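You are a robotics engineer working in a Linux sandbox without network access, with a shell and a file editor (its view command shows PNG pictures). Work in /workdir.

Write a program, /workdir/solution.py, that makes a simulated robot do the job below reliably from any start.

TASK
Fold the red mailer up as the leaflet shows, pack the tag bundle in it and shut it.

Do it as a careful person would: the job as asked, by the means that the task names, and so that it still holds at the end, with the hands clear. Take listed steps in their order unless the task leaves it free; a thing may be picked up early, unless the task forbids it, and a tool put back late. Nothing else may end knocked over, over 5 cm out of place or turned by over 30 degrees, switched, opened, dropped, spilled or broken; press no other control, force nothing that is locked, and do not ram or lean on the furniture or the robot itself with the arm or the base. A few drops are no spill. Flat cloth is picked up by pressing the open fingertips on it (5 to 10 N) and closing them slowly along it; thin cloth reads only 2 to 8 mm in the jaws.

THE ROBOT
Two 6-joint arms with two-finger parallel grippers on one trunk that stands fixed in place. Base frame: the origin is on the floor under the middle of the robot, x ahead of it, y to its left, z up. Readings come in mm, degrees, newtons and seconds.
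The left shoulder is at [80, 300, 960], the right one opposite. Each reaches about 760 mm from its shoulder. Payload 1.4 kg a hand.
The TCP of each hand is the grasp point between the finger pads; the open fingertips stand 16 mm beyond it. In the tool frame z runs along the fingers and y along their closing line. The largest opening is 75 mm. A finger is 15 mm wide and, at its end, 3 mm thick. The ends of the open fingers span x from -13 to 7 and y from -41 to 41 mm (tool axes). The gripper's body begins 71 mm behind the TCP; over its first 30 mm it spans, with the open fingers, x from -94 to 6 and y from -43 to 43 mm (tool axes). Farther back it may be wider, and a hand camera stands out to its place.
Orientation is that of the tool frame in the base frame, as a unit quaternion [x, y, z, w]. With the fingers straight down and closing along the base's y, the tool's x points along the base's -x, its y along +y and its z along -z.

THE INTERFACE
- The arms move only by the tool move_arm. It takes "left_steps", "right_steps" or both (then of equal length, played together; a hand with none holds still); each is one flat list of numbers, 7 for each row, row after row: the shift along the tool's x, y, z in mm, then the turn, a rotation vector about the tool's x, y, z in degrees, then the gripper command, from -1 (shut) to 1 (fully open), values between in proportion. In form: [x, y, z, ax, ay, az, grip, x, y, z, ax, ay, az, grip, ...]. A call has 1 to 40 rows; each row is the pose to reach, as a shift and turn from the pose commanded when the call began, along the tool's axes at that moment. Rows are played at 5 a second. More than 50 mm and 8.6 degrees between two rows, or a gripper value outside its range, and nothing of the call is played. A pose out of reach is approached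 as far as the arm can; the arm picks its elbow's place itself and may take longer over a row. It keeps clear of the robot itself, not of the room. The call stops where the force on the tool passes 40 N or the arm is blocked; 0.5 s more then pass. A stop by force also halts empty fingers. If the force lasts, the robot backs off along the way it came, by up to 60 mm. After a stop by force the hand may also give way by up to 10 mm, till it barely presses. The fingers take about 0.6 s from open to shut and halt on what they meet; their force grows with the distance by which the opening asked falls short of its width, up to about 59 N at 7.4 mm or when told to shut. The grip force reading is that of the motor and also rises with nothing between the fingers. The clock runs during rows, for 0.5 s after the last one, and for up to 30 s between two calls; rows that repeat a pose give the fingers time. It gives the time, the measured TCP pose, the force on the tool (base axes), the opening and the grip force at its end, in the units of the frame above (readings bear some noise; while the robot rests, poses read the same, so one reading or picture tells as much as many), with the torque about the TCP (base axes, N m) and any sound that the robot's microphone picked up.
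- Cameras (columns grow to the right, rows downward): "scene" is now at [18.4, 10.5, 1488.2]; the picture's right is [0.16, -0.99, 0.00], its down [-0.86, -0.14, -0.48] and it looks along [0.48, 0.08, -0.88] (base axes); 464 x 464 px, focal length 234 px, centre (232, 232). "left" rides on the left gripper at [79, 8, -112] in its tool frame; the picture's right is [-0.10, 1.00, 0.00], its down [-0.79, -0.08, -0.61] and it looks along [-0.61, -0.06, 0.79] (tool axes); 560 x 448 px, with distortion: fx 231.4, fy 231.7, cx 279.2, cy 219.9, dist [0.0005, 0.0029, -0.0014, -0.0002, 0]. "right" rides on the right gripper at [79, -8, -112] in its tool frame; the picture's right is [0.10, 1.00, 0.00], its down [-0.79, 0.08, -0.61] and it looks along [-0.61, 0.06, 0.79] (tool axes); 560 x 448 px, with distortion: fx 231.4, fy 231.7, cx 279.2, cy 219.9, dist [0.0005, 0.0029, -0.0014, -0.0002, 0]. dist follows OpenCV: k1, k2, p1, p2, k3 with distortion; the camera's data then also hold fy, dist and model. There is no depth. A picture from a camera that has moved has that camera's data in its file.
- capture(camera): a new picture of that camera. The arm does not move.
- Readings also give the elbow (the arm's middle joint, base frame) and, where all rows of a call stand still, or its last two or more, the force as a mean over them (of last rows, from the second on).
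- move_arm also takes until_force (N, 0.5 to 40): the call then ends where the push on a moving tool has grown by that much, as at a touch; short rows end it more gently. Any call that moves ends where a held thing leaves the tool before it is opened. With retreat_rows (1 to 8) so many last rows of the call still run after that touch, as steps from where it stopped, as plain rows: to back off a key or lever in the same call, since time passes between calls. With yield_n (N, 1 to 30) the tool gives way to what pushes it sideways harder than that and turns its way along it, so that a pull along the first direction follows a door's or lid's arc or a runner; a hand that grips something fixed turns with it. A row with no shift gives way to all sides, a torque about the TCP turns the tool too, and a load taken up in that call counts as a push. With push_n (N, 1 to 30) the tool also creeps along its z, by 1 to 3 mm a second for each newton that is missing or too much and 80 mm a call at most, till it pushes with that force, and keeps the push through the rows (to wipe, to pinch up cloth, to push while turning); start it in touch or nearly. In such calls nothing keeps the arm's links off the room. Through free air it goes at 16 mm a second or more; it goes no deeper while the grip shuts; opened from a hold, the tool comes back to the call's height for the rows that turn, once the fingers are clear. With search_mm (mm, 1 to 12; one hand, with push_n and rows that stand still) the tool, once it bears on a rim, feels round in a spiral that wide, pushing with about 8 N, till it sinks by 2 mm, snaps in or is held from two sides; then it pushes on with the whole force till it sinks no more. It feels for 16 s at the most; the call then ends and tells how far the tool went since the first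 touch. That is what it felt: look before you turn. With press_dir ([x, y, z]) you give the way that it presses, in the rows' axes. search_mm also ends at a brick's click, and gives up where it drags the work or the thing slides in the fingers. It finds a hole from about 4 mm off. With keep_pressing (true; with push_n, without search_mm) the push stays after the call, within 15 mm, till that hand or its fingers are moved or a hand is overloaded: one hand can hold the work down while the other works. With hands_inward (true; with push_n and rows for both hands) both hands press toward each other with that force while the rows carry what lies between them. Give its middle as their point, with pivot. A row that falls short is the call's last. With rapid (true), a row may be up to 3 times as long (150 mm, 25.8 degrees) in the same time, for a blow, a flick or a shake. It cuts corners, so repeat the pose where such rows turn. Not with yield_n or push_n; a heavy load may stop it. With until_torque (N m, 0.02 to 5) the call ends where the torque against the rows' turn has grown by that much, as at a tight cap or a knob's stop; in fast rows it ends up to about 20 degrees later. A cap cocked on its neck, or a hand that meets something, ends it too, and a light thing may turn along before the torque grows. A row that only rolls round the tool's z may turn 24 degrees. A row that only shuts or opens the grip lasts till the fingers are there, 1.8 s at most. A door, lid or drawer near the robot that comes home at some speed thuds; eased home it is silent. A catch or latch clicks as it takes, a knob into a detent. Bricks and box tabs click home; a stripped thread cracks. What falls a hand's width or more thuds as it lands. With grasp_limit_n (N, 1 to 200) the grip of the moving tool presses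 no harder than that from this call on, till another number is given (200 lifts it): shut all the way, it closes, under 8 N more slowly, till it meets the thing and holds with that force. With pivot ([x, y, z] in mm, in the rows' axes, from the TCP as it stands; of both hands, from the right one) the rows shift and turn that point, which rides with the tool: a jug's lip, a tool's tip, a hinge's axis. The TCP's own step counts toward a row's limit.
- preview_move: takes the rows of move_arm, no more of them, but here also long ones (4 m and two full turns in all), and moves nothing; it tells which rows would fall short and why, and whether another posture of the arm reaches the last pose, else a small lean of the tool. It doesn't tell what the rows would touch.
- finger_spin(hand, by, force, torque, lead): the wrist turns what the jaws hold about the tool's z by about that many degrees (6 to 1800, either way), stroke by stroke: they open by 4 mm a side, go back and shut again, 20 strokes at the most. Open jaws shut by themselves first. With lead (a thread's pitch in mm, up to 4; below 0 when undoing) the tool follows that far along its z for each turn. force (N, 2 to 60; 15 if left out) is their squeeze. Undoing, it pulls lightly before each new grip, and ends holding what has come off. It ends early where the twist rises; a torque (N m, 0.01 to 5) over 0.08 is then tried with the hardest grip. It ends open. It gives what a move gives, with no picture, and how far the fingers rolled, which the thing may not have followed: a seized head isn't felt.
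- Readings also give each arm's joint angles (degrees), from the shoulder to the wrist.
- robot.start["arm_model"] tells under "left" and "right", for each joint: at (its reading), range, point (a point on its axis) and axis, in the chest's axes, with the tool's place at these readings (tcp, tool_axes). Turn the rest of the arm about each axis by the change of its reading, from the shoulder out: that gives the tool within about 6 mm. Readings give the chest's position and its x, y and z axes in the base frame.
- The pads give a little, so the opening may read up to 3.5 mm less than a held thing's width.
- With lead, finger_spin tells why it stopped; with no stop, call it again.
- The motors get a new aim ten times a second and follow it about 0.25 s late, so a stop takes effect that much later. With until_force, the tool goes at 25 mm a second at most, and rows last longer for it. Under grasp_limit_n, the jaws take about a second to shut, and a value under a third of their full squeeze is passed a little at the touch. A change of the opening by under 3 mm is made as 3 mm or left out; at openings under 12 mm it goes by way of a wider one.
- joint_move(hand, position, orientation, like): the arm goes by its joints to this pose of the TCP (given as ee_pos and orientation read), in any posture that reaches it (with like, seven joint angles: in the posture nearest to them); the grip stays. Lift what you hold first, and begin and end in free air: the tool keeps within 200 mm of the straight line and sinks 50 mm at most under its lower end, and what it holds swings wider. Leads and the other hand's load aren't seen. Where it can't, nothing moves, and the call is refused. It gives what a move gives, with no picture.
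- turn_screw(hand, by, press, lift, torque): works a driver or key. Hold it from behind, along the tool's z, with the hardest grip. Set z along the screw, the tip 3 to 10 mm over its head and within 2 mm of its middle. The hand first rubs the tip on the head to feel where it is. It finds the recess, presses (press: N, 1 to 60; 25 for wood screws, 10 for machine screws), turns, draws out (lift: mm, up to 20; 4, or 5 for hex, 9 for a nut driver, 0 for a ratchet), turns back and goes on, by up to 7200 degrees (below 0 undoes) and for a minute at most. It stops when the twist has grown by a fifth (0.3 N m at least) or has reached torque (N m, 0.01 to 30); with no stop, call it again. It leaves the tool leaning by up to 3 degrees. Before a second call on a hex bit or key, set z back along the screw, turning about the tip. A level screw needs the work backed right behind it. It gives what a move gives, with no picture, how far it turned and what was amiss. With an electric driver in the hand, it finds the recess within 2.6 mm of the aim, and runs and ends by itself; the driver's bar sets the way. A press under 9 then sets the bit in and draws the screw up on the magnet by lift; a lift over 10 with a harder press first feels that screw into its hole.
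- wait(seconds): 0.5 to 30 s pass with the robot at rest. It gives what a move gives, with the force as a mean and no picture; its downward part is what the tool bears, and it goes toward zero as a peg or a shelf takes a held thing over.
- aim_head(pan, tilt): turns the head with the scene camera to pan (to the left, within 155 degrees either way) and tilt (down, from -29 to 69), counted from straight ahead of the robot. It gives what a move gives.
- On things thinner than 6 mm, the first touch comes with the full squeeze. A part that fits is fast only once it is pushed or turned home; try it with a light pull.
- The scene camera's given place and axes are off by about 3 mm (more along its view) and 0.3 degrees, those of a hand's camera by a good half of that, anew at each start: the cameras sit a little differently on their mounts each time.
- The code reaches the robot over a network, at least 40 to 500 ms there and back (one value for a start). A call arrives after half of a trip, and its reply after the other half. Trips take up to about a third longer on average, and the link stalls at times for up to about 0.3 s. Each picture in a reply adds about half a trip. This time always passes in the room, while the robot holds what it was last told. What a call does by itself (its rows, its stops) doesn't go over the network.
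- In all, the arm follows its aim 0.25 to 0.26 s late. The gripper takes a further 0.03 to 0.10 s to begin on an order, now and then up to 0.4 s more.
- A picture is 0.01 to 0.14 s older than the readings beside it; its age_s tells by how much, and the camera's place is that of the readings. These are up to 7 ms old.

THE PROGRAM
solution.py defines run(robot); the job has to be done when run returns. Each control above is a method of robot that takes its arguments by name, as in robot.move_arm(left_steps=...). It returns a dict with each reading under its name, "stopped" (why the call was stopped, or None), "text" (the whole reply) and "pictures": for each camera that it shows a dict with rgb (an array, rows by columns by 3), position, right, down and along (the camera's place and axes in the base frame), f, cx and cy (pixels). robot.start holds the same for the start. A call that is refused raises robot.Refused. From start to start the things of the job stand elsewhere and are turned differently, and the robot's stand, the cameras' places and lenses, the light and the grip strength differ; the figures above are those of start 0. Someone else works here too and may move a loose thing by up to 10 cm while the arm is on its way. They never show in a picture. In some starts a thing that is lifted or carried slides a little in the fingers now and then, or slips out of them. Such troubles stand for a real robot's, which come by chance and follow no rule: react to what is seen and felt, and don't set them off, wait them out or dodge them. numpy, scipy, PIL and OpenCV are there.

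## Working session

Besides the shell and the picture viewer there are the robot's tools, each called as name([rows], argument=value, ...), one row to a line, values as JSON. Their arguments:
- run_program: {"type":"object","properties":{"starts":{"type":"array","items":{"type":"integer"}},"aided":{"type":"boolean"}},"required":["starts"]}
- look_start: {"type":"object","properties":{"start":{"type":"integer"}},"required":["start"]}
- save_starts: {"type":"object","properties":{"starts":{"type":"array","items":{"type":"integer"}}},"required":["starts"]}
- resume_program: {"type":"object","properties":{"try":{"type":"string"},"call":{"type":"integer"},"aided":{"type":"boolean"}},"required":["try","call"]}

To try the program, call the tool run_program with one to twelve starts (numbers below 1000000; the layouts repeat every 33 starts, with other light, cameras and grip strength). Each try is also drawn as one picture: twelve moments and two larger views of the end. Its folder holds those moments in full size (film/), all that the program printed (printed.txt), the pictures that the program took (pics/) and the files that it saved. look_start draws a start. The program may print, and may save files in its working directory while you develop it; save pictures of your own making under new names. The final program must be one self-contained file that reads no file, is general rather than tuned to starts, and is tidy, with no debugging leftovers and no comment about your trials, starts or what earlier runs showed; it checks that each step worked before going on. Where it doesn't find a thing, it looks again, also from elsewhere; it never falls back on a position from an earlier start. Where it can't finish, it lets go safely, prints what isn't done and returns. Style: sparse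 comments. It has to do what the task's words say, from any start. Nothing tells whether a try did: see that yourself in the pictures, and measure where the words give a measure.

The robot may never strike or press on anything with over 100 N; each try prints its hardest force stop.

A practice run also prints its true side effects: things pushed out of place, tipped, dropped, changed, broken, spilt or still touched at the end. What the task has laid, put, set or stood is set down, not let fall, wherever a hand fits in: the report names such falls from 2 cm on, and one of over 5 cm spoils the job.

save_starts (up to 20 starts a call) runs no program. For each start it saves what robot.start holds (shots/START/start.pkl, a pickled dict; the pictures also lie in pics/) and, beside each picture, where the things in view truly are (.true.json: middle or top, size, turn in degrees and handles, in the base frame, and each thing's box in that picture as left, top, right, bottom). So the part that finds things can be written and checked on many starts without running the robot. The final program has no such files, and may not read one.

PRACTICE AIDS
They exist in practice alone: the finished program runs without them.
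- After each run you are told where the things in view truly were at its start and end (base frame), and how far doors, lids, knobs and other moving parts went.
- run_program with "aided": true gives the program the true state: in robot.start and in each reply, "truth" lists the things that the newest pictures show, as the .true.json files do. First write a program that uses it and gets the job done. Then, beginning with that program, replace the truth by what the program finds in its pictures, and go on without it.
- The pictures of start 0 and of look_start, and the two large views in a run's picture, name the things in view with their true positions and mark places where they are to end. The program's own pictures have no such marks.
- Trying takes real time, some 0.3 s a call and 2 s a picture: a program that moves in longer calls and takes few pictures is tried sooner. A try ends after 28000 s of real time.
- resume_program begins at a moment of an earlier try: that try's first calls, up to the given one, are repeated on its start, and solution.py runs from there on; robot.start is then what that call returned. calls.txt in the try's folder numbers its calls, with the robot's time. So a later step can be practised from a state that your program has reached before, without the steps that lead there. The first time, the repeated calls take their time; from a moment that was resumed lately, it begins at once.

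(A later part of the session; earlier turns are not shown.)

View /workdir/runs/118_start1019/film.png

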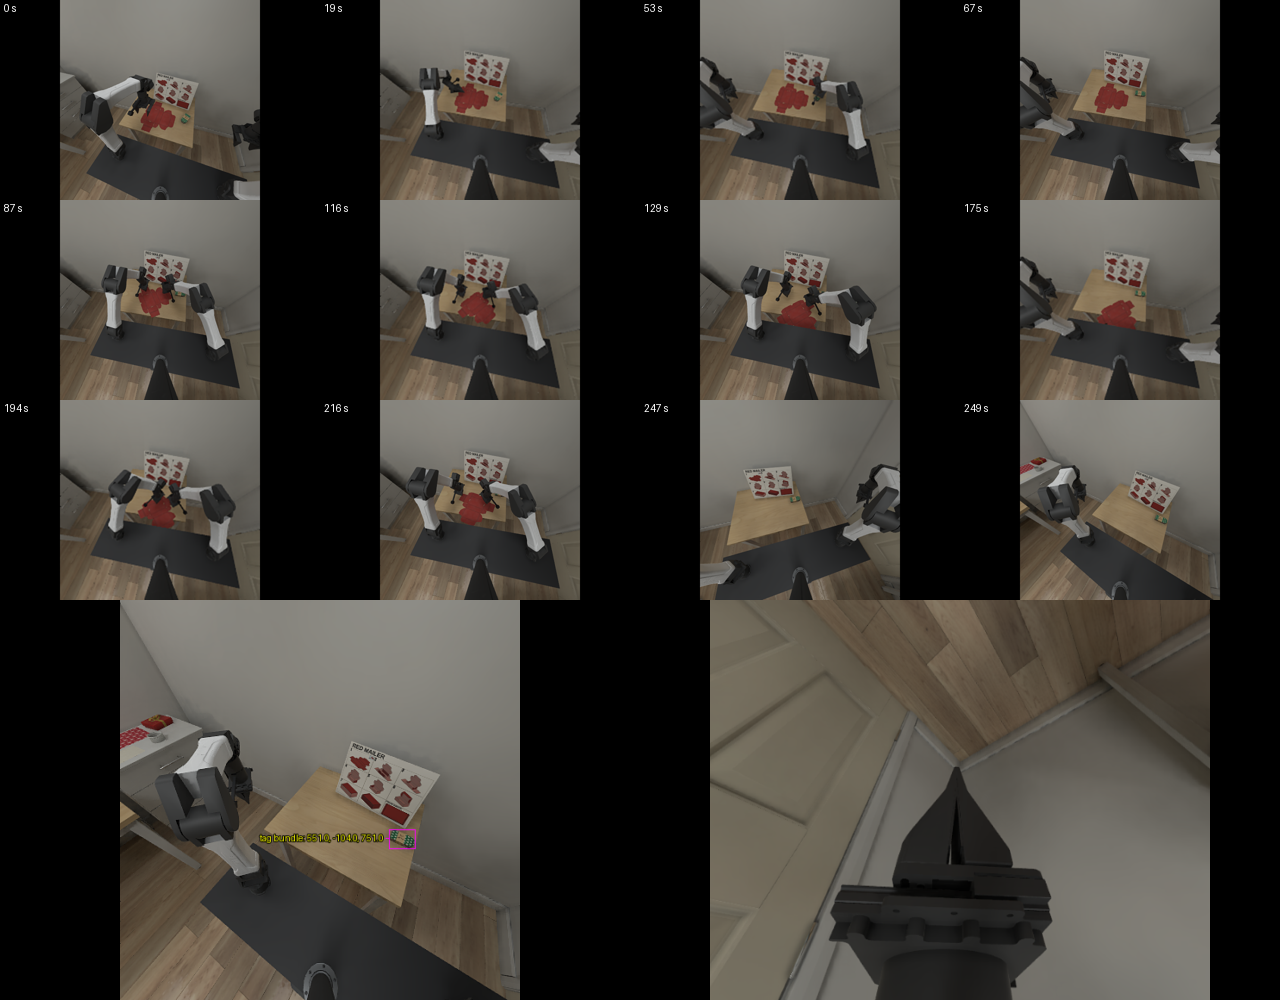

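```bash
cd /workdir && ls dev && wc -l dev/[a-m]_*.py
```

```text
a_kin.py
b_model.py
c_view.py
d_arm.py
dbg.py
dry.py
e_room.py
edges.pk
edges.py
f_hands.py
fitb.py
fitc.py
g_eyes.py
h_move.py
k_job.py
layouts.pk
layouts.py
m_run.py
mom.py
mosaic.py
off.py
old
ops.py
ortho.py
sub.py
t_flat.py
tables.pk
vis0.py
x1.py
x2.py
x3.py
z1.py
zc.py
zeval.py
zq.py
zraw.py
zsee.py
zst.py
ztab.py
   134 dev/a_kin.py
   134 dev/b_model.py
   265 dev/c_view.py
   153 dev/d_arm.py
    73 dev/e_room.py
   119 dev/f_hands.py
   183 dev/g_eyes.py
   306 dev/h_move.py
   606 dev/k_job.py
    93 dev/m_run.py
  2066 total
```

```bash
cd /workdir && cat dev/h_move.py
```

```text
# ---------------------------------------------------------------- moving the blank and the bundle about

SPOTS = [vec(u, v, CARD) for u, v in ((-104, 0), (104, 0), (0, 138), (0, 0), (0, -66), (-155, 0), (155, 0), (0, 203))]
BLANK = card_points(Mailer((0, 0, 0)))[::2] - TABLE * UP
FACES = [vec(u, v, 0) for u, v in ((1, 0), (0, 1), (-1, 0), (0, -1))]
GRIP_STYLES = [(tilt, turn, flip) for tilt in (0, 10, 20, 30, 40) for turn in (0, 180) for flip in (1, -1)]


def blank_points(place):
    return BLANK @ spin([0, 0, place[2]]).T + vec(*place[:2], TABLE)


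def places_between(*stops, step=12):
    path = [stops[0]]
    for a, b in zip(stops, stops[1:]):
        count = int((np.linalg.norm((b - a)[:2]) + 2.4 * abs(b[2] - a[2])) / step) + 1
        path += [a + (b - a) * (i + 1) / count for i in range(count)]
    return path


def outward(hand, p):
    """The bearing and distance of a point from a shoulder."""
    x, y = (p - shoulder(hand))[:2]
    return np.degrees(np.arctan2(y, x)), np.hypot(x, y)


def leaning(hand, p, tilt):
    """The shut fingers on a point, the hand leaning toward its shoulder."""
    out = outward(hand, p)[0]
    R = frame(pointing(out - 15 * SIGN[hand], tilt), -pointing(out, 90))
    return Aim(p, R, tip=lowest_tip(R))


def bundle_grip(bundle, style, lift=0.0, width=OPEN):
    tilt, turn, flip = style
    R = bundle.R @ spin([0, 0, turn]) @ frame(vec(-sin(tilt), 0, -cos(tilt)), vec(flip, 0, 0))
    return Aim(bundle.origin + UP * (7 + lift) + R[:, 2] * (8, 8, 0), R, width, tip=lowest_tip(R) * (1, 0, 1))


class Mover(Eyes):
    @property
    def first_place(self):
        """Where the left hand reaches the tip of the flat lid."""
        return vec(max(380, self.table.front + 52), 110, 0)

    @property
    def edge_place(self):
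        """Where the front wall sticks out over the table's edge."""
        return vec(self.table.front + 79, 100, -80) if self.table.front < 345 else vec(self.table.front + 73, 100, -90)

    @property
    def bench_place(self):
        return vec(max(410, self.table.front + 54), max(75, self.table.right + 220), -90)

    def blank_room(self, place, bundle):
        points = blank_points(place)
        return min(self.table.leaflet_gap(points), points[:, 0].min() - 130, self.table.margin(Mailer(place).at(0, 45)) - 25,
                   99 if bundle is None else bundle.gap(points))

    def route(self, bundle):
        """Places along which the flat blank gets to the first place, and whether they have room enough."""
        start, goal = self.box.place, self.first_place
        turn = -wrap(start[2])
        goals = [vec(*goal[:2], start[2] + t) for t in (turn, turn - 360 * np.sign(turn))[:1 + (abs(turn) > 120)]]
        needed = min(self.blank_room(start, bundle) - 3, self.blank_room(goal, bundle) - 3, 18)

        options = [(start, end) for end in goals] + [
            (start, *[vec(goal[0] + x, goal[1] + y, start[2] + share * (end[2] - start[2])) for share in shares], end)
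            for end in goals for x in (-35, 0, 30, 60, 90) for y in (-40, 0, 40, 85, 130) for shares in ((0,), (0.5,), (1,), (0, 1))]

        def room(stops):
            return min(self.blank_room(place, bundle) for place in places_between(*stops, step=25))
        stops = choose(sorted(options, key=self.effort), room, needed, -np.inf)
        return stops, room(stops) >= needed

    def effort(self, stops):
        """A route's length, and more for flaps that droop beyond the table's edge and catch on it as they come back."""
        x, _, turn = np.array(places_between(*stops)).T
        depth = np.clip([(OUTLINES[name][:, :2] @ [cos(turn), -sin(turn)]).max(0) + x - self.table.front for name in CREASES], -15, 15)
        return 12 * len(x) + 3 * (depth - np.minimum.accumulate(depth, axis=1)).max(1).sum()

    def shove_plan(self, path):
        """Fingertips of both hands on the flat blank along a path of its places, or None."""
        checked = [Mailer(path[i]) for i in np.linspace(0, len(path) - 1, 5).astype(int)]
        things = None if self.bundle is None else self.bundle.points()
        best = 2, None
        for spots in ((a, b) for a in SPOTS for b in SPOTS if np.linalg.norm(a - b) > 145):
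            points = [[blank.at(*spot) for spot in spots] for blank in checked]
            far = [max(outward(hand, p[k])[1] for p in points) for k, hand in enumerate(HANDS)]
            if max(far) > 640 or min(min(a[1] - b[1] - 10, *map(self.table.margin, (a, b))) for a, b in points) < 12:
                continue
            tilts = [np.clip((d - 440) / 3.6, 12, 44) for d in far]
            aims = [[leaning(hand, p[k], tilts[k]) for k, hand in enumerate(HANDS)] for p in points]
            best = max(best, (min(min(self.room('left', [a], b, things), self.room('right', [b], a, things)) for a, b in aims),
                              (spots, tilts)), key=lambda x: x[0])
            if best[0] > 12:
                break
        if best[1]:
            return {hand: [leaning(hand, Mailer(place).at(*spot), tilt) for place in path]
                    for hand, spot, tilt in zip(HANDS, *best[1])}

    def drag(self, rows, force, speed=80):
        """Presses fingertips down, takes along what lies under them, and lifts them."""
        self.together({h: [r[0].shifted(UP * 3), r[0].but(push=-UP * 4), r[0].but(push=-UP * force)] for h, r in rows.items()}, 50)
        pulls = {}
        for hand, aims in rows.items():
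            ways = np.gradient([a.p for a in aims], axis=0)
            ways /= np.linalg.norm(ways, axis=1, keepdims=True) + 0.5
            drawn = [a.but(push=force * (0.55 * way - UP)) for a, way in zip(aims, ways)]
            pulls[hand] = drawn + [drawn[-1], aims[-1].but(push=-force * UP)]
        self.together(pulls, speed)
        self.together({hand: [aims[-1], aims[-1].shifted(UP * 30)] for hand, aims in rows.items()}, 60)

    def bring_blank(self):
        """Shoves and turns the flat blank to the first place."""
        caught = False
        for _ in range(20):
            blank = self.box
            miss = self.first_place - blank.place
            if np.abs(miss[:2]).max() < 15 and abs(wrap(miss[2])) < 7:
                return self.park()
            *stops, end = self.route(self.bundle)[0]
            past = end - stops[-1]
            path = places_between(*stops, end + np.clip(past / 2, (-4, -4, -8), (4, 4, 8)))
            plans = (self.shove_plan(path[:count]) for count in dict.fromkeys(min(n, len(path)) for n in (16, 12, 9, 6, 3)))
            rows = next(filter(None, plans), None) or self.pull_plan()
            for hand in HANDS:
                if hand not in rows or self.room(OTHER[hand], [rows.get(OTHER[hand], rows[hand])[0]], alone=False) < 10:
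                    self.park(hand)
            for hand, aims in rows.items():
                self.travel(hand, aims[0].shifted(UP * 30))
            if apart(self.see(), blank) < 8:
                self.drag({hand: aims[:-1:3] + aims[-1:] if caught else aims for hand, aims in rows.items()}, 14, 240 if caught else 80)
                place = path[len(rows['left']) - 1] if len(rows) == 2 else (*self.first_place[:2], blank.place[2])
                self.box = planned = blank.at_place(place)
                caught = apart(self.see(place=(15, 15, 12)), planned) > 0.6 * apart(blank, planned) > 25
        raise Trouble("the flat mailer doesn't go to its place")

    def pull_plan(self):
        """One fingertip draws the blank to where both hands reach it."""
        start, end = self.box.at(0, 25, CARD), self.box.at_place((*self.first_place[:2], self.box.place[2])).at(0, 25, CARD)
        hand = min(HANDS, key=lambda h: outward(h, start)[1])
        tilt = np.clip((outward(hand, start)[1] - 440) / 3.6, 12, 44)
        return {hand: [leaning(hand, p, tilt) for p in np.linspace(start, end, int(np.linalg.norm(end - start) / 12) + 2)]}

    def bundle_room(self, bundle):
        """How far a bundle stays from where the mailer is going to be worked on."""
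        blanks = [blank_points(place) for place in places_between(self.first_place, self.edge_place, step=50)]
        x, y, _ = side = np.mgrid[-135:136:15, -255:1:15, 0:1].reshape(3, -1)
        side = side.T + vec(*self.bench_place[:2], TABLE)
        return min(bundle.gap(np.vstack(blanks + [side[np.abs(x) < 80], blank_points(self.bench_place)])),
                   bundle.gap(side[(x < 60 - 0.33 * y) & (x > 0.12 * y - 82)]) + 21)

    def clear_bundle(self):
        """Puts the bundle aside if it lies in the way of the folding."""
        for _ in range(4):
            bundle = self.bundle or self.find_bundle()
            if (bundle.gap(card_points(self.box)) > 3 and self.bundle_room(bundle) > 8 and self.route(bundle)[1]
                    and outward('right', bundle.origin)[1] < 625):
                return self.park()
            table, card = self.table, card_points(self.box)

            def merit(place):
                gaps = (self.bundle_room(place), place.gap(card), table.leaflet_gap(place.points()) - 15, table.margin(place.origin) - 15,
                        place.origin[1] - table.right - 30 * abs(sin(place.place[2])))
                return min(*gaps, 30) + min(gaps) / 10 - max(outward('right', place.origin)[1] - 520, 0) / 6 - apart(place, bundle) / 100
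            places = [Bundle((x, y, turn)) for x in np.arange(table.front + 60, table.front + 400, 25)
                      for y in table.right + vec(42, 65, 90) for turn in (0, 25, 55, 90)]
            places = sorted(places, key=merit, reverse=True)[:14]
            places = [place for place in places[:8] if self.route(place)[1]] + places
            if np.linalg.norm(places[0].origin - bundle.origin) < 15 and merit(places[0]) < merit(bundle) + 4:
                return self.park()
            if not any(self.carry_bundle(place) for place in places):
                self.drag_bundle(places[0].origin)
            self.park()
            self.see()
            self.find_bundle()

    def in_box(self, bundle):
        u, v, _ = self.box.local(bundle.origin)
        return self.box.angles['outer', 1] > 80 and abs(u) < SIDE and abs(v) < WALL

    def way_over_table(self, goal):
        """Places and heights that take the bundle, low over the table, to its goal or to the side of the box."""
        start, stops = self.bundle.place, [goal.place]
        if self.in_box(self.bundle):
            return [(self.bundle, 6)]
        if self.in_box(goal):
            u, v, _ = self.box.local(self.bundle.origin)
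            stops = [vec(*self.box.at(u, v)[:2], bundle.place[2])
                     for u, v, bundle in ((max(u, 195), v, self.bundle), (195, -8, goal), (168, -8, goal))]
        places = [Bundle(place) for place in places_between(start, *stops, step=35)]
        walls = card_points(self.box)
        walls = walls[np.abs(walls[:, 2] - TABLE - 25) < 18]
        low = 12 if not len(walls) or min(place.gap(walls) for place in places[1:]) > 6 else 56
        return [(place, low) for place in places]

    def way_down(self, start, goal):
        """Places and heights that take the bundle on to its goal, only just over the box's wall."""
        if not self.in_box(goal):
            return [(goal, 6), (goal, 0)]
        stops = [] if self.in_box(start) else [(155, -10, 58), (90, -8, 58), (25, -5, 57), (0, -2, 54)]
        return [(Bundle(goal.place + (*self.box.way(u, v)[:2], 0)), up) for u, v, up in stops + [(0, 0, 7), (0, 0, CARD)]]

    def carry_plan(self, goal):
        """A style of grip and the goal, turned either way round, that the right arm reaches all the way; or None."""
        card = card_points(self.box, ['bottom'])
        card = card[card[:, 2] > TABLE + 4]

        def room(plan):
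            style, end = plan
            ends = [bundle_grip(self.bundle, style, 60), bundle_grip(end, style, 56)]
            if self.room('right', ends) < 4:
                return self.gaps.min()
            stops = [(self.bundle, 0)] + self.way_over_table(end) + self.way_down(self.bundle, end)
            way = [bundle_grip(place, style, up, 58) for place, up in stops]
            # over the box, the hand may nudge the open lid
            spare = [-4 if not self.in_box(place) else 3 if up > 30 else 13 for place, up in stops]
            return min(self.room('right', ends + way), *(hand_gap(aim, card).min(initial=99) + x for aim, x in zip(way, spare)))
        goals = [Bundle(goal.like(self.bundle).place + (0, 0, turn)) for turn in (0, 180, -180)]
        goals = [end for end in goals if abs(end.place[2] - self.bundle.place[2]) < 140]
        plan = choose(((style, end) for style in GRIP_STYLES for end in goals), room, 8, -np.inf)
        return plan if room(plan) >= 4 else None

    def carry_bundle(self, goal):
        """Takes the bundle to a place on the table or in the box; False if the arm can't."""
        hand = 'right'
        for _ in range(4):
            plan = self.carry_plan(goal)
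            if plan is None:
                return False
            style, goal = plan
            self.travel(hand, bundle_grip(self.bundle, style, 60))
            expected, self.bundle = self.bundle, search_bundle(self.look(hand), self.bundle) or self.find_bundle()
            self.bundled()  #D
            self.bundle = self.bundle.like(expected)
            if apart(self.bundle, expected) < 9 and not self.parked(hand):
                break
        else:
            raise Trouble("the tag bundle doesn't lie still")
        start, box, way = self.bundle, self.box, self.way_over_table(goal)
        grasp = bundle_grip(start, style, CARD, 66) if self.in_box(start) else bundle_grip(start, style)
        self.go(hand, grasp.shifted(UP * 45), grasp, speed=80)
        self.go(hand, *[grasp.but(width=SHUT)] * 6, grasp_limit_n=20)
        self.check_hold()
        self.bundle = None
        self.go(hand, *[bundle_grip(place, style, up, SHUT) for place, up in way])
        if self.in_box(goal):
            goal = Bundle(goal.place + self.see().place - box.place)
        *way, over, put = (bundle_grip(place, style, up, SHUT) for place, up in way[-1:] + self.way_down(start, goal))
        self.check_hold()
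        self.go(hand, *way)
        self.check_hold()
        self.go(hand, over, put.but(push=-UP * 3), speed=50)
        self.go(hand, *[put.but(width=61)] * 3, put.shifted(UP * 20, width=61), put.shifted(UP * 55, width=61), speed=80)
        self.bundle = goal
        return True

    def check_hold(self):
        if not 48 < self.arms['right'].width < 60:
            raise Trouble("the tag bundle isn't in the fingers")

    def drag_plan(self, spots, pull):
        """Rows for a fingertip that starts at one of these spots of the bundle and goes along a pull, or None."""
        hand, card = 'right', card_points(self.box)

        def fingertip(start, share, roll, azimuth):
            out, far = outward(hand, start + pull * share)
            tilt = np.clip((max(far, outward(hand, start)[1] - 60) - 430) / 4, 20, 66)
            R = frame(pointing(out + azimuth, tilt), -pointing(out + azimuth, 90)) @ spin([0, 0, roll])
            return Aim(start + pull * share, R, tip=lowest_tip(R))

        def room(aims):
            return self.room(hand, aims[::3], card=card)
        starts = sorted((self.bundle.origin + self.bundle.R @ spot for spot in spots), key=lambda p: outward(hand, p)[1])
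        rows = choose(([fingertip(start, share, roll, azimuth) for share in np.linspace(0, 1, 13)] for start in starts[:2]
                       for azimuth in (0, 20, -15) for roll in (30, -30, 55, -55, 90, -90, 0)), room, 4, -np.inf)
        return rows if rows and room(rows) > 0 else None

    def drag_bundle(self, goal):
        """Draws the bundle toward a place with a fingertip: hooked over its far edge, on its top, or against its side."""
        hand, failed = 'right', 0
        for _ in range(6):
            bundle = self.bundle
            pull = (goal - bundle.origin) * 140 / max(np.linalg.norm(goal - bundle.origin), 140)
            behind = [face for face in FACES if bundle.R @ face @ pull <= -0.6 * np.linalg.norm(pull)]
            far = [face for face in behind if bundle.R @ face @ pointing(outward(hand, bundle.origin)[0], 90) > 0.3]
            kinds = ([face * (62, 37, 0) + (u * face[1], 0, 19) for face in far for u in (-30, 0, 30)],
                     [vec(u, 0, 22) for u in (-25, 25)], [face * (64, 39, 0) + UP * 14 for face in behind])
            plans = [rows for spots in kinds if (rows := self.drag_plan(spots, pull))]
            if not plans:
                raise Trouble("the right arm doesn't reach the tag bundle")
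            rows = plans[failed % len(plans)]
            self.travel(hand, rows[0].shifted(UP * 35))
            self.bundle = search_bundle(self.look(hand), bundle) or search_bundle(self.look('scene')) or bundle
            self.bundled()  #D
            if np.linalg.norm(self.bundle.origin - bundle.origin) < 10:
                self.drag({hand: rows}, 7)
                self.bundle = Bundle(bundle.place + pull)
                self.park(hand)
                if (self.find_bundle().origin - bundle.origin) @ pull >= 0.2 * pull @ pull:
                    return
                failed += 1
        raise Trouble("the tag bundle doesn't move")
```

```bash
cd /workdir && cat dev/m_run.py dev/g_eyes.py dev/f_hands.py
```

```text
# ---------------------------------------------------------------- the job

class Job(Folder):
    def __init__(self, robot):
        super().__init__(robot)
        self.ready = self.packed = False

    def prepare(self):
        self.survey()
        self.calibrate(3)
        self.clear_bundle()
        self.bring_blank()
        self.calibrate(5)
        self.clear_bundle()
        self.ready = True

    def pack(self):
        self.centre_box()
        for _ in range(4):
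            self.find_bundle()
            inside, beside = (Bundle((*self.box.at(u, v)[:2], self.box.place[2])) for u, v in ((0, 2), (172, -15)))
            if self.carry_bundle(inside):
                break
            if self.bundle.gap(beside.origin[None]) < -20 and abs(sin(self.bundle.place[2] - beside.place[2])) < 0.2:
                raise Trouble("the right arm doesn't reach into the box")
            if not self.carry_bundle(beside):
                self.drag_bundle(beside.origin)
            self.park()
        self.park()
        self.see()
        u, v, _ = self.box.local(self.find_bundle().origin)
        self.packed = abs(u) < 13 and abs(v) < 18

    def settled(self, name):
        return name not in self.loose and self.box.angles[name] > 75

    def steps(self):
        """Each step's name and action, what the creases may look like after it, and whether it is done."""
        def folded(*names, least=62):
            return lambda: all(self.box.angles[name] > least for name in names)
        yield 'finding the things', self.prepare, [], lambda: self.ready
        yield 'back wall', self.back_wall, [{'back': a, 'lid': b} for a, b in ((70, -10), (25, 25), (0, 0))], folded('back', least=55)
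        yield 'front wall', self.front_wall, [{'front': a} for a in (72, 35, 0)], folded('front', least=55)
        for s in (-1, 1):
            ears = [(wall + ' ear', s) for wall in WALLS]
            yield f'{WORKER[s]} ears', partial(self.ears, s), [dict(zip(ears, x)) for x in ((88, 88), (88, 0), (0, 0))], folded(*ears)
        for s in (1, -1):
            outcomes = [side_angles(s, *x) for x in ((90, 90, 90), (45, 50, 50), (0, 17, 3))]
            yield f'{WORKER[s]} side wall', partial(self.side, s), outcomes, partial(self.settled, ('inner', s))
        yield 'packing the tag bundle', self.pack, [], lambda: self.packed
        for s in (1, -1):
            yield f'{WORKER[s]} wing', partial(self.wing, s), [{('wing', s): a} for a in (62, 0)], partial(self.settled, ('wing', s))
        yield 'shutting the lid', self.lid, [{'lid': a, 'tuck': b} for a, b in ((91, 88), (50, 55), (-8, 50))], partial(self.settled, 'lid')

    def attempt(self, action, outcomes, done):
        for _ in range(4):
            try:
                action()
                if outcomes and 'tuck' not in self.loose:
                    self.see()
            except Trouble as trouble:
                print('Trouble:', trouble)
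                self.troubled()  #D
                self.free_hands()
                with suppress(Trouble):
                    if outcomes:
                        self.see({}, *outcomes)
            if done():
                return True
        return False

    def work(self):
        """Does the steps in their order; gives the names of those that are left."""
        steps = list(self.steps())
        for k, (name, *step) in enumerate(steps):
            if self.skipped(k, name): continue  #D
            try:
                if self.attempt(*step):
                    continue
            except Exception as error:
                print('Error:', repr(error))
                self.crashed()  #D
            with suppress(Exception):
                self.free_hands()
            return [name for name, *_ in steps[k:]]
        return []


def run(robot):
    left = Job(robot).work()
    print('Not done: ' + ', '.join(left) if left else 'The mailer is packed and shut.')


# ---------------------------------------------------------------- looking

HEAD_AIMS = (10, 60), (-15, 55), (30, 50)
FLAT = doubts()


def camera_pose(hand, cal, mount):
    q, offset, axes = mount
    p, R = true_pose(hand, cal, q)
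    return p + R @ (offset + cal[11:14]), R @ spin(cal[14:17]) @ axes


def apart(a, b):
    """How far a thing has moved between two places, its turn counted too."""
    return np.linalg.norm(a.place[:2] - b.place[:2]) + 1.5 * abs(wrap(a.place[2] - b.place[2]))


class Eyes(Hands):
    def __init__(self, robot):
        super().__init__(robot)
        self.scene_error = np.zeros(6)
        self.loose = set()  # the creases that may have moved
        self.sights = []  # for each place of the flat blank: that place and the cameras' poses as it showed them

    def look(self, camera):
        reply = self.robot.capture(camera=camera)
        self.heard += reply['text']
        view = View(reply['pictures'][camera])
        view.camera = camera
        if camera in HANDS:
            arm = self.arms[camera]
            p, R = fk(camera, arm.q)[:2]
            view.mount = arm.bent(), R.T @ (view.position - p), R.T @ view.axes
            view.position, view.axes = camera_pose(camera, arm.cal, view.mount)
            view.doubt = np.multiply(view.doubt, 1 + np.linalg.norm(arm.aim.push) / 3)
        else:
            view.mount = view.position, view.axes
            view = view.nudged(self.scene_error)
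        for hand, arm in self.arms.items():
            links, own = arm_pieces(hand, arm.q, arm.actual())
            view.hidden |= cv2.dilate(view.paint(own if hand == camera else links + own), np.ones((5, 5), np.uint8))
        return view

    def see(self, *guesses, place=(8, 8, 5)):
        """Looks where the mailer stands and how it is folded, starting from each guess at its creases."""
        views = [self.look(camera) for camera in ('scene', *HANDS) if camera == 'scene' or not self.parked(camera)]
        doubt = doubts(place, self.loose)
        fit = max((Fit(views, self.box.but(guess), doubt) for guess in guesses or [{}]), key=Fit.merit)
        if fit.share < 0.55:
            found = search_mailer(views[0], fit.mailer)
            fit = max([fit] + [Fit(views, self.box.but(guess).at_place(found.place), doubt) for guess in guesses or [{}]], key=Fit.merit)
        self.saw(views, guesses, doubt, fit)  #D
        if fit.share < 0.3 or fit.matched < 25:
            raise Trouble("the mailer doesn't show as expected")
        self.box = fit.guess.but({name: fit.mailer.angles[name] for name in self.loose}).at_place(fit.mailer.place)
        self.override()  #D
        return self.box

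    def confirm(self):
        planned = self.box
        if apart(self.see(), planned) > 14:
            raise Trouble('the mailer has been moved')

    def find_bundle(self):
        """Finds the bundle from the head, turning it and clearing the view where need be."""
        for attempt in range(3):
            bundle = search_bundle(self.look('scene'))
            if bundle is None and attempt:
                bundle = self.scan_for_bundle()
            if bundle is not None:
                self.bundle = bundle
                return bundle
            self.park('right', *['left'] * attempt)
        raise Trouble("the tag bundle doesn't show")

    def scan_for_bundle(self):
        for y in (-150, -50, -250):
            try:
                self.travel('right', Aim((380, y, TABLE + 200), frame(pointing(10, 25), (1, 0, 0)) @ spin([0, 0, 180]), OPEN))
            except Trouble:
                continue
            bundle = search_bundle(self.look('right'))
            if bundle is not None:
                return bundle

    def survey(self):
        """Finds the flat blank, the table and the bundle."""
        self.play({hand: self.swing(hand, arm.aim_at(PARK, SHUT)) for hand, arm in self.arms.items()})
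        for pan, tilt in HEAD_AIMS:
            self.take(self.robot.aim_head(pan=pan, tilt=tilt), {})
            view = self.look('scene')
            fit = Fit([view], search_mailer(view, Mailer((450, 100, 0))), FLAT)
            if fit.share > 0.6 and fit.matched > 100:
                return self.take_stock(view, fit.mailer)
        raise Trouble("the mailer doesn't show")

    def take_stock(self, view, blank):
        self.box, self.bundle = Mailer(blank.place), search_bundle(view)
        if self.bundle is not None:
            view.hidden |= cv2.dilate(view.paint([self.bundle.points()]), np.ones((5, 5), np.uint8))
        self.table = search_table(view, blank.at(0, 45))
        self.stocked(view)  #D

    def viewpoints(self, hand, count, seen):
        """Poses, as unlike each other as can be, from which a hand's camera has the blank in view."""
        arm, things, options = self.arms[hand], self.things(), []
        toward = unit((shoulder(hand) - self.box.origin) * (1, 1, 0))
        out = np.degrees(np.arctan2(-toward[1], -toward[0]))
        far = np.linalg.norm((shoulder(hand) - self.box.origin)[:2])
        target = self.box.at(0, 30) + toward * np.clip(far - 520, 0, 160)
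        for tilt, azimuth in [(5, 0)] + [(tilt, azimuth) for tilt in (25, 45) for azimuth in (0, -45, 45, -90, 90)]:
            for roll in range(-100, 101, 25):
                R = frame(pointing(out + azimuth, tilt), -pointing(out, 90)) @ spin([0, 0, roll])
                gaze = R @ unit((-0.4, 0, 0.9))
                aim = Aim(target + gaze * min(190 / gaze[2], -190) - R @ vec(79, 0, -128), R)
                aim = aim.shifted(UP * max(TABLE + 65 - aim.p[2], 0))
                q, margin = arm.joints(aim)
                if margin > 10 and gaze[2] < -0.6 and self.room(hand, [aim], card=things, floor=20) > 10 and self.gaps[4:].min() > 25:
                    options.append((q, aim))
        picked = []
        while len(picked) < min(count, len(options)):
            known = seen + [q for q, _ in picked] or [vec(0, 45, 100, 30, 90, 100)]
            picked.append(max(options, key=lambda o: min(np.linalg.norm((o[0] - q) * (2, 1, 1, 1, 1, 0.6)) for q in known)))
        return [aim for _, aim in sorted(picked, key=lambda o: o[0][5])]

    def sight(self, view):
        """The camera's pose as the flat blank shows it, with the weight of that, or None."""
        view.doubt = 25, 5
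        fit = Fit([view], self.box, FLAT / 1000, (40, 40, 30, 24, 16, 16, 10, 6, 4, 3, 2))
        self.sighted(view, fit)  #D
        if fit.share > 0.7 and fit.matched > 60:
            spread = fit.spread[-7:-1, -7:-1] + np.diag(np.repeat((0.4, 0.08), 3) ** 2)
            return view.camera, view.mount, fit.views[0].position, fit.views[0].axes, np.linalg.inv(np.linalg.cholesky(spread))

    def calibrate(self, count):
        """Learns the errors of both arms and all cameras from views of the flat blank."""
        for _ in range(3):
            self.park()
            blank = self.see()
            earlier, sights = copy.copy(self.sights), []
            self.sights.append((blank, sights))
            for hand in HANDS:
                seen = [s[1][0] for _, group in earlier for s in group if s[0] == hand]
                for aim in self.viewpoints(hand, count, seen):
                    self.travel(hand, aim)
                    sights += filter(None, [self.sight(self.look(hand))])
                self.park(hand)
            view = self.look('scene')
            if apart(Fit([view], blank, FLAT).mailer, blank) < 2.5:
                sights += filter(None, [self.sight(view)])
                return self.adjust()
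            self.sights = earlier
        raise Trouble("the mailer doesn't lie still")

    def adjust(self):
        size = len(CAL_MEAN)

        def parts(x):
            return dict(zip(HANDS, (x[:size], x[size:2 * size]))), x[2 * size:2 * size + 6], x[2 * size + 6:].reshape(-1, 3)

        def misfit(x):
            cal, scene, shifts = parts(x)
            rows = [(cal[hand] - CAL_MEAN) / CAL_SD for hand in HANDS] + [scene / np.repeat((3, 0.35), 3)]
            for (blank, sights), shift in zip(self.sights, shifts):
                turn = spin([0, 0, shift[2]])
                for camera, mount, position, axes, weight in sights:
                    if camera in HANDS:
                        p, R = camera_pose(camera, cal[camera], mount)
                    else:
                        p, R = mount[0] + scene[:3], spin(scene[3:]) @ mount[1]
                    p, R = blank.origin + turn.T @ (p - blank.origin - vec(*shift[:2], 0)), turn.T @ R
                    rows.append(weight @ np.r_[p - position, rotvec(R @ axes.T)])
            return np.concatenate(rows)
        first = np.r_[self.arms['left'].cal, self.arms['right'].cal, self.scene_error, np.zeros(3 * len(self.sights))]
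        solved = least_squares(misfit, first, loss='soft_l1', f_scale=3, max_nfev=30)
        self.adjusted(solved)  #D
        cal, self.scene_error, shifts = parts(solved.x)
        for hand, arm in self.arms.items():
            arm.cal = cal[hand]
            arm.aim = arm.aim_at(arm.sent, arm.aim.width)
        self.take_stock(self.look('scene'), Mailer(self.box.place + shifts[-1]))


# ---------------------------------------------------------------- hands at the table

PARK = vec(-45, 0, 100, 70, 90, 0)


def pointing(azimuth, tilt):
    return vec(cos(azimuth) * sin(tilt), sin(azimuth) * sin(tilt), -cos(tilt))


def lowest_tip(R):
    """The point of the shut fingers that meets the table first."""
    return vec(1 - np.clip(30 * R[2, 0], -6, 6), -np.clip(15 * R[2, 1], -2.7, 2.7), 16)


def facing(hand, p, z, x, most=106):
    """An orientation with z as given and x as near to the wanted way as the wrist can roll."""
    R = frame(z, x)
    for _ in range(4):
        roll = ik(hand, p - R @ POINT, R)[0][5]
        R = R @ spin([0, 0, SIGN[hand] * (roll - np.clip(roll, -most, most))])
    return R


class Hands(Motion):
    def __init__(self, robot):
        super().__init__(robot)
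        self.box = self.bundle = self.table = self.gaps = None

    def shape(self, hand, aim):
        q, margin = self.arms[hand].joints(aim)
        return aim, hand_points(aim), arm_balls(hand, q), (q, margin)

    def room(self, hand, aims, other=None, card=None, floor=None, alone=True):
        """The least room, in mm, that a hand has at these aims; a joint's margin counts 1 mm a degree."""
        beside, its_points, its_balls, _ = self.shape(OTHER[hand], other or self.arms[OTHER[hand]].aim)
        gaps = []
        for aim, points, balls, (q, margin) in (self.shape(hand, aim) for aim in aims):
            commanded = hand_points(Aim(*fk(hand, q)[:2], aim.width, tip=0 * UP))
            gaps.append([margin, arms_gap(balls, its_balls), hand_gap(aim, its_points).min(), hand_gap(beside, points).min(),
                         min(body_gap(points), body_gap(commanded)) + 6, body_gap(balls[:6], BALLS[:6, 4]),
                         points[-len(PALM_SKIN):, 2].min() - TABLE if floor is None else points[:, 2].min() - TABLE - floor,
                         99 if card is None else min(hand_gap(aim, card).min(), (cdist(card, balls[:6]) - BALLS[:6, 4]).min()),
                         self.table.leaflet_gap(points)])
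        self.gaps = np.min(gaps, axis=0)
        return self.gaps.min() if alone else self.gaps[1:4].min()

    def things(self):
        points = card_points(self.box)
        return points if self.bundle is None else np.vstack([points, self.bundle.points()])

    def travel(self, hand, goal):
        """Takes a free hand to a goal on a way that keeps clear of everything."""
        arm, things = self.arms[hand], self.things()
        start = arm.aim.but(push=0 * UP)
        middle = (arm.joints(start)[0] + arm.joints(goal)[0]) / 2
        park = arm.aim_at(PARK, goal.width)
        ways = [[]] + [[arm.aim_at(middle - (0, up, 0, 0, 0, 0), goal.width)] for up in (8, 16, 26)]
        for up in (50, 110):
            a, b = start.shifted(UP * up), goal.shifted(UP * up)
            ways += [[a], [b], [a, b]]
        a, b = (x.shifted(-50 * x.R[:, 2] + 20 * UP) for x in (start, goal))
        ways += [[a], [b], [a, b], [park], [a, park, b]]
        for x, y, z in ((0, 70, 30), (0, 140, 50), (-50, 100, 40), (60, 100, 40)):
            a, b = (end.shifted(vec(x, y * SIGN[hand], z)) for end in (start, goal))
            ways += [[a], [b], [a, b]]
        ways += [[arm.aim_at(middle + x, goal.width)] for x in np.random.default_rng(0).normal(0, 22, (40, 6))]
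        needed = min(self.room(hand, [start, goal], card=things, floor=0) - 3, 15)
        best = -np.inf, None
        for way in ways:
            stops = [start] + way + [goal]
            rows = sum((self.swing(hand, b, a) for a, b in zip(stops, stops[1:])), [])
            best = max(best, (self.room(hand, rows, card=things, floor=0), rows), key=lambda x: x[0])
            if best[0] >= needed:
                break
        if best[0] < min(needed, 2):
            raise Trouble(f'no free way for the {hand} hand')
        self.play({hand: best[1]})

    def parked(self, hand):
        return np.abs(self.arms[hand].sent - PARK).max() < 10

    def park(self, *hands):
        for hand in hands or HANDS:
            if not self.parked(hand):
                self.travel(hand, self.arms[hand].aim_at(PARK, SHUT))

    def let_go(self, hand, back=60):
        aim = self.arms[hand].aim.but(push=0 * UP)
        self.go(hand, aim, aim.shifted(UP * 4), aim.shifted(-aim.R[:, 2] * back), speed=90)

    def free_hands(self):
        """Lets go of whatever the hands hold or press on, and takes them out of the way."""
        order = sorted(HANDS, key=lambda hand: np.linalg.norm(self.arms[hand].aim.push))
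        for hand in order:
            arm = self.arms[hand]
            with suppress(Trouble):
                if arm.astray:
                    self.settle(hand)
                if not self.parked(hand):
                    loose = arm.actual().but(width=min(arm.width + 16, OPEN))
                    ways = [loose.shifted(way * far) for far in (70, 40) for way in (-loose.R[:, 2], UP, unit(UP - loose.R[:, 2]))]
                    self.go(hand, loose, loose, choose(ways, lambda aim: self.room(hand, [aim]), 5, -np.inf), speed=60, grasp_limit_n=200)
        for hand in order * 2:
            with suppress(Trouble):
                self.park(hand)


def choose(options, room, enough=10, least=0):
    """The first option with enough room, else the one with the most."""
    best = -np.inf, None
    for option in options:
        best = max(best, (room(option), option), key=lambda x: x[0])
        if best[0] >= enough:
            break
    if best[0] < least:
        raise Trouble('no room for the hands')
    return best[1]
```

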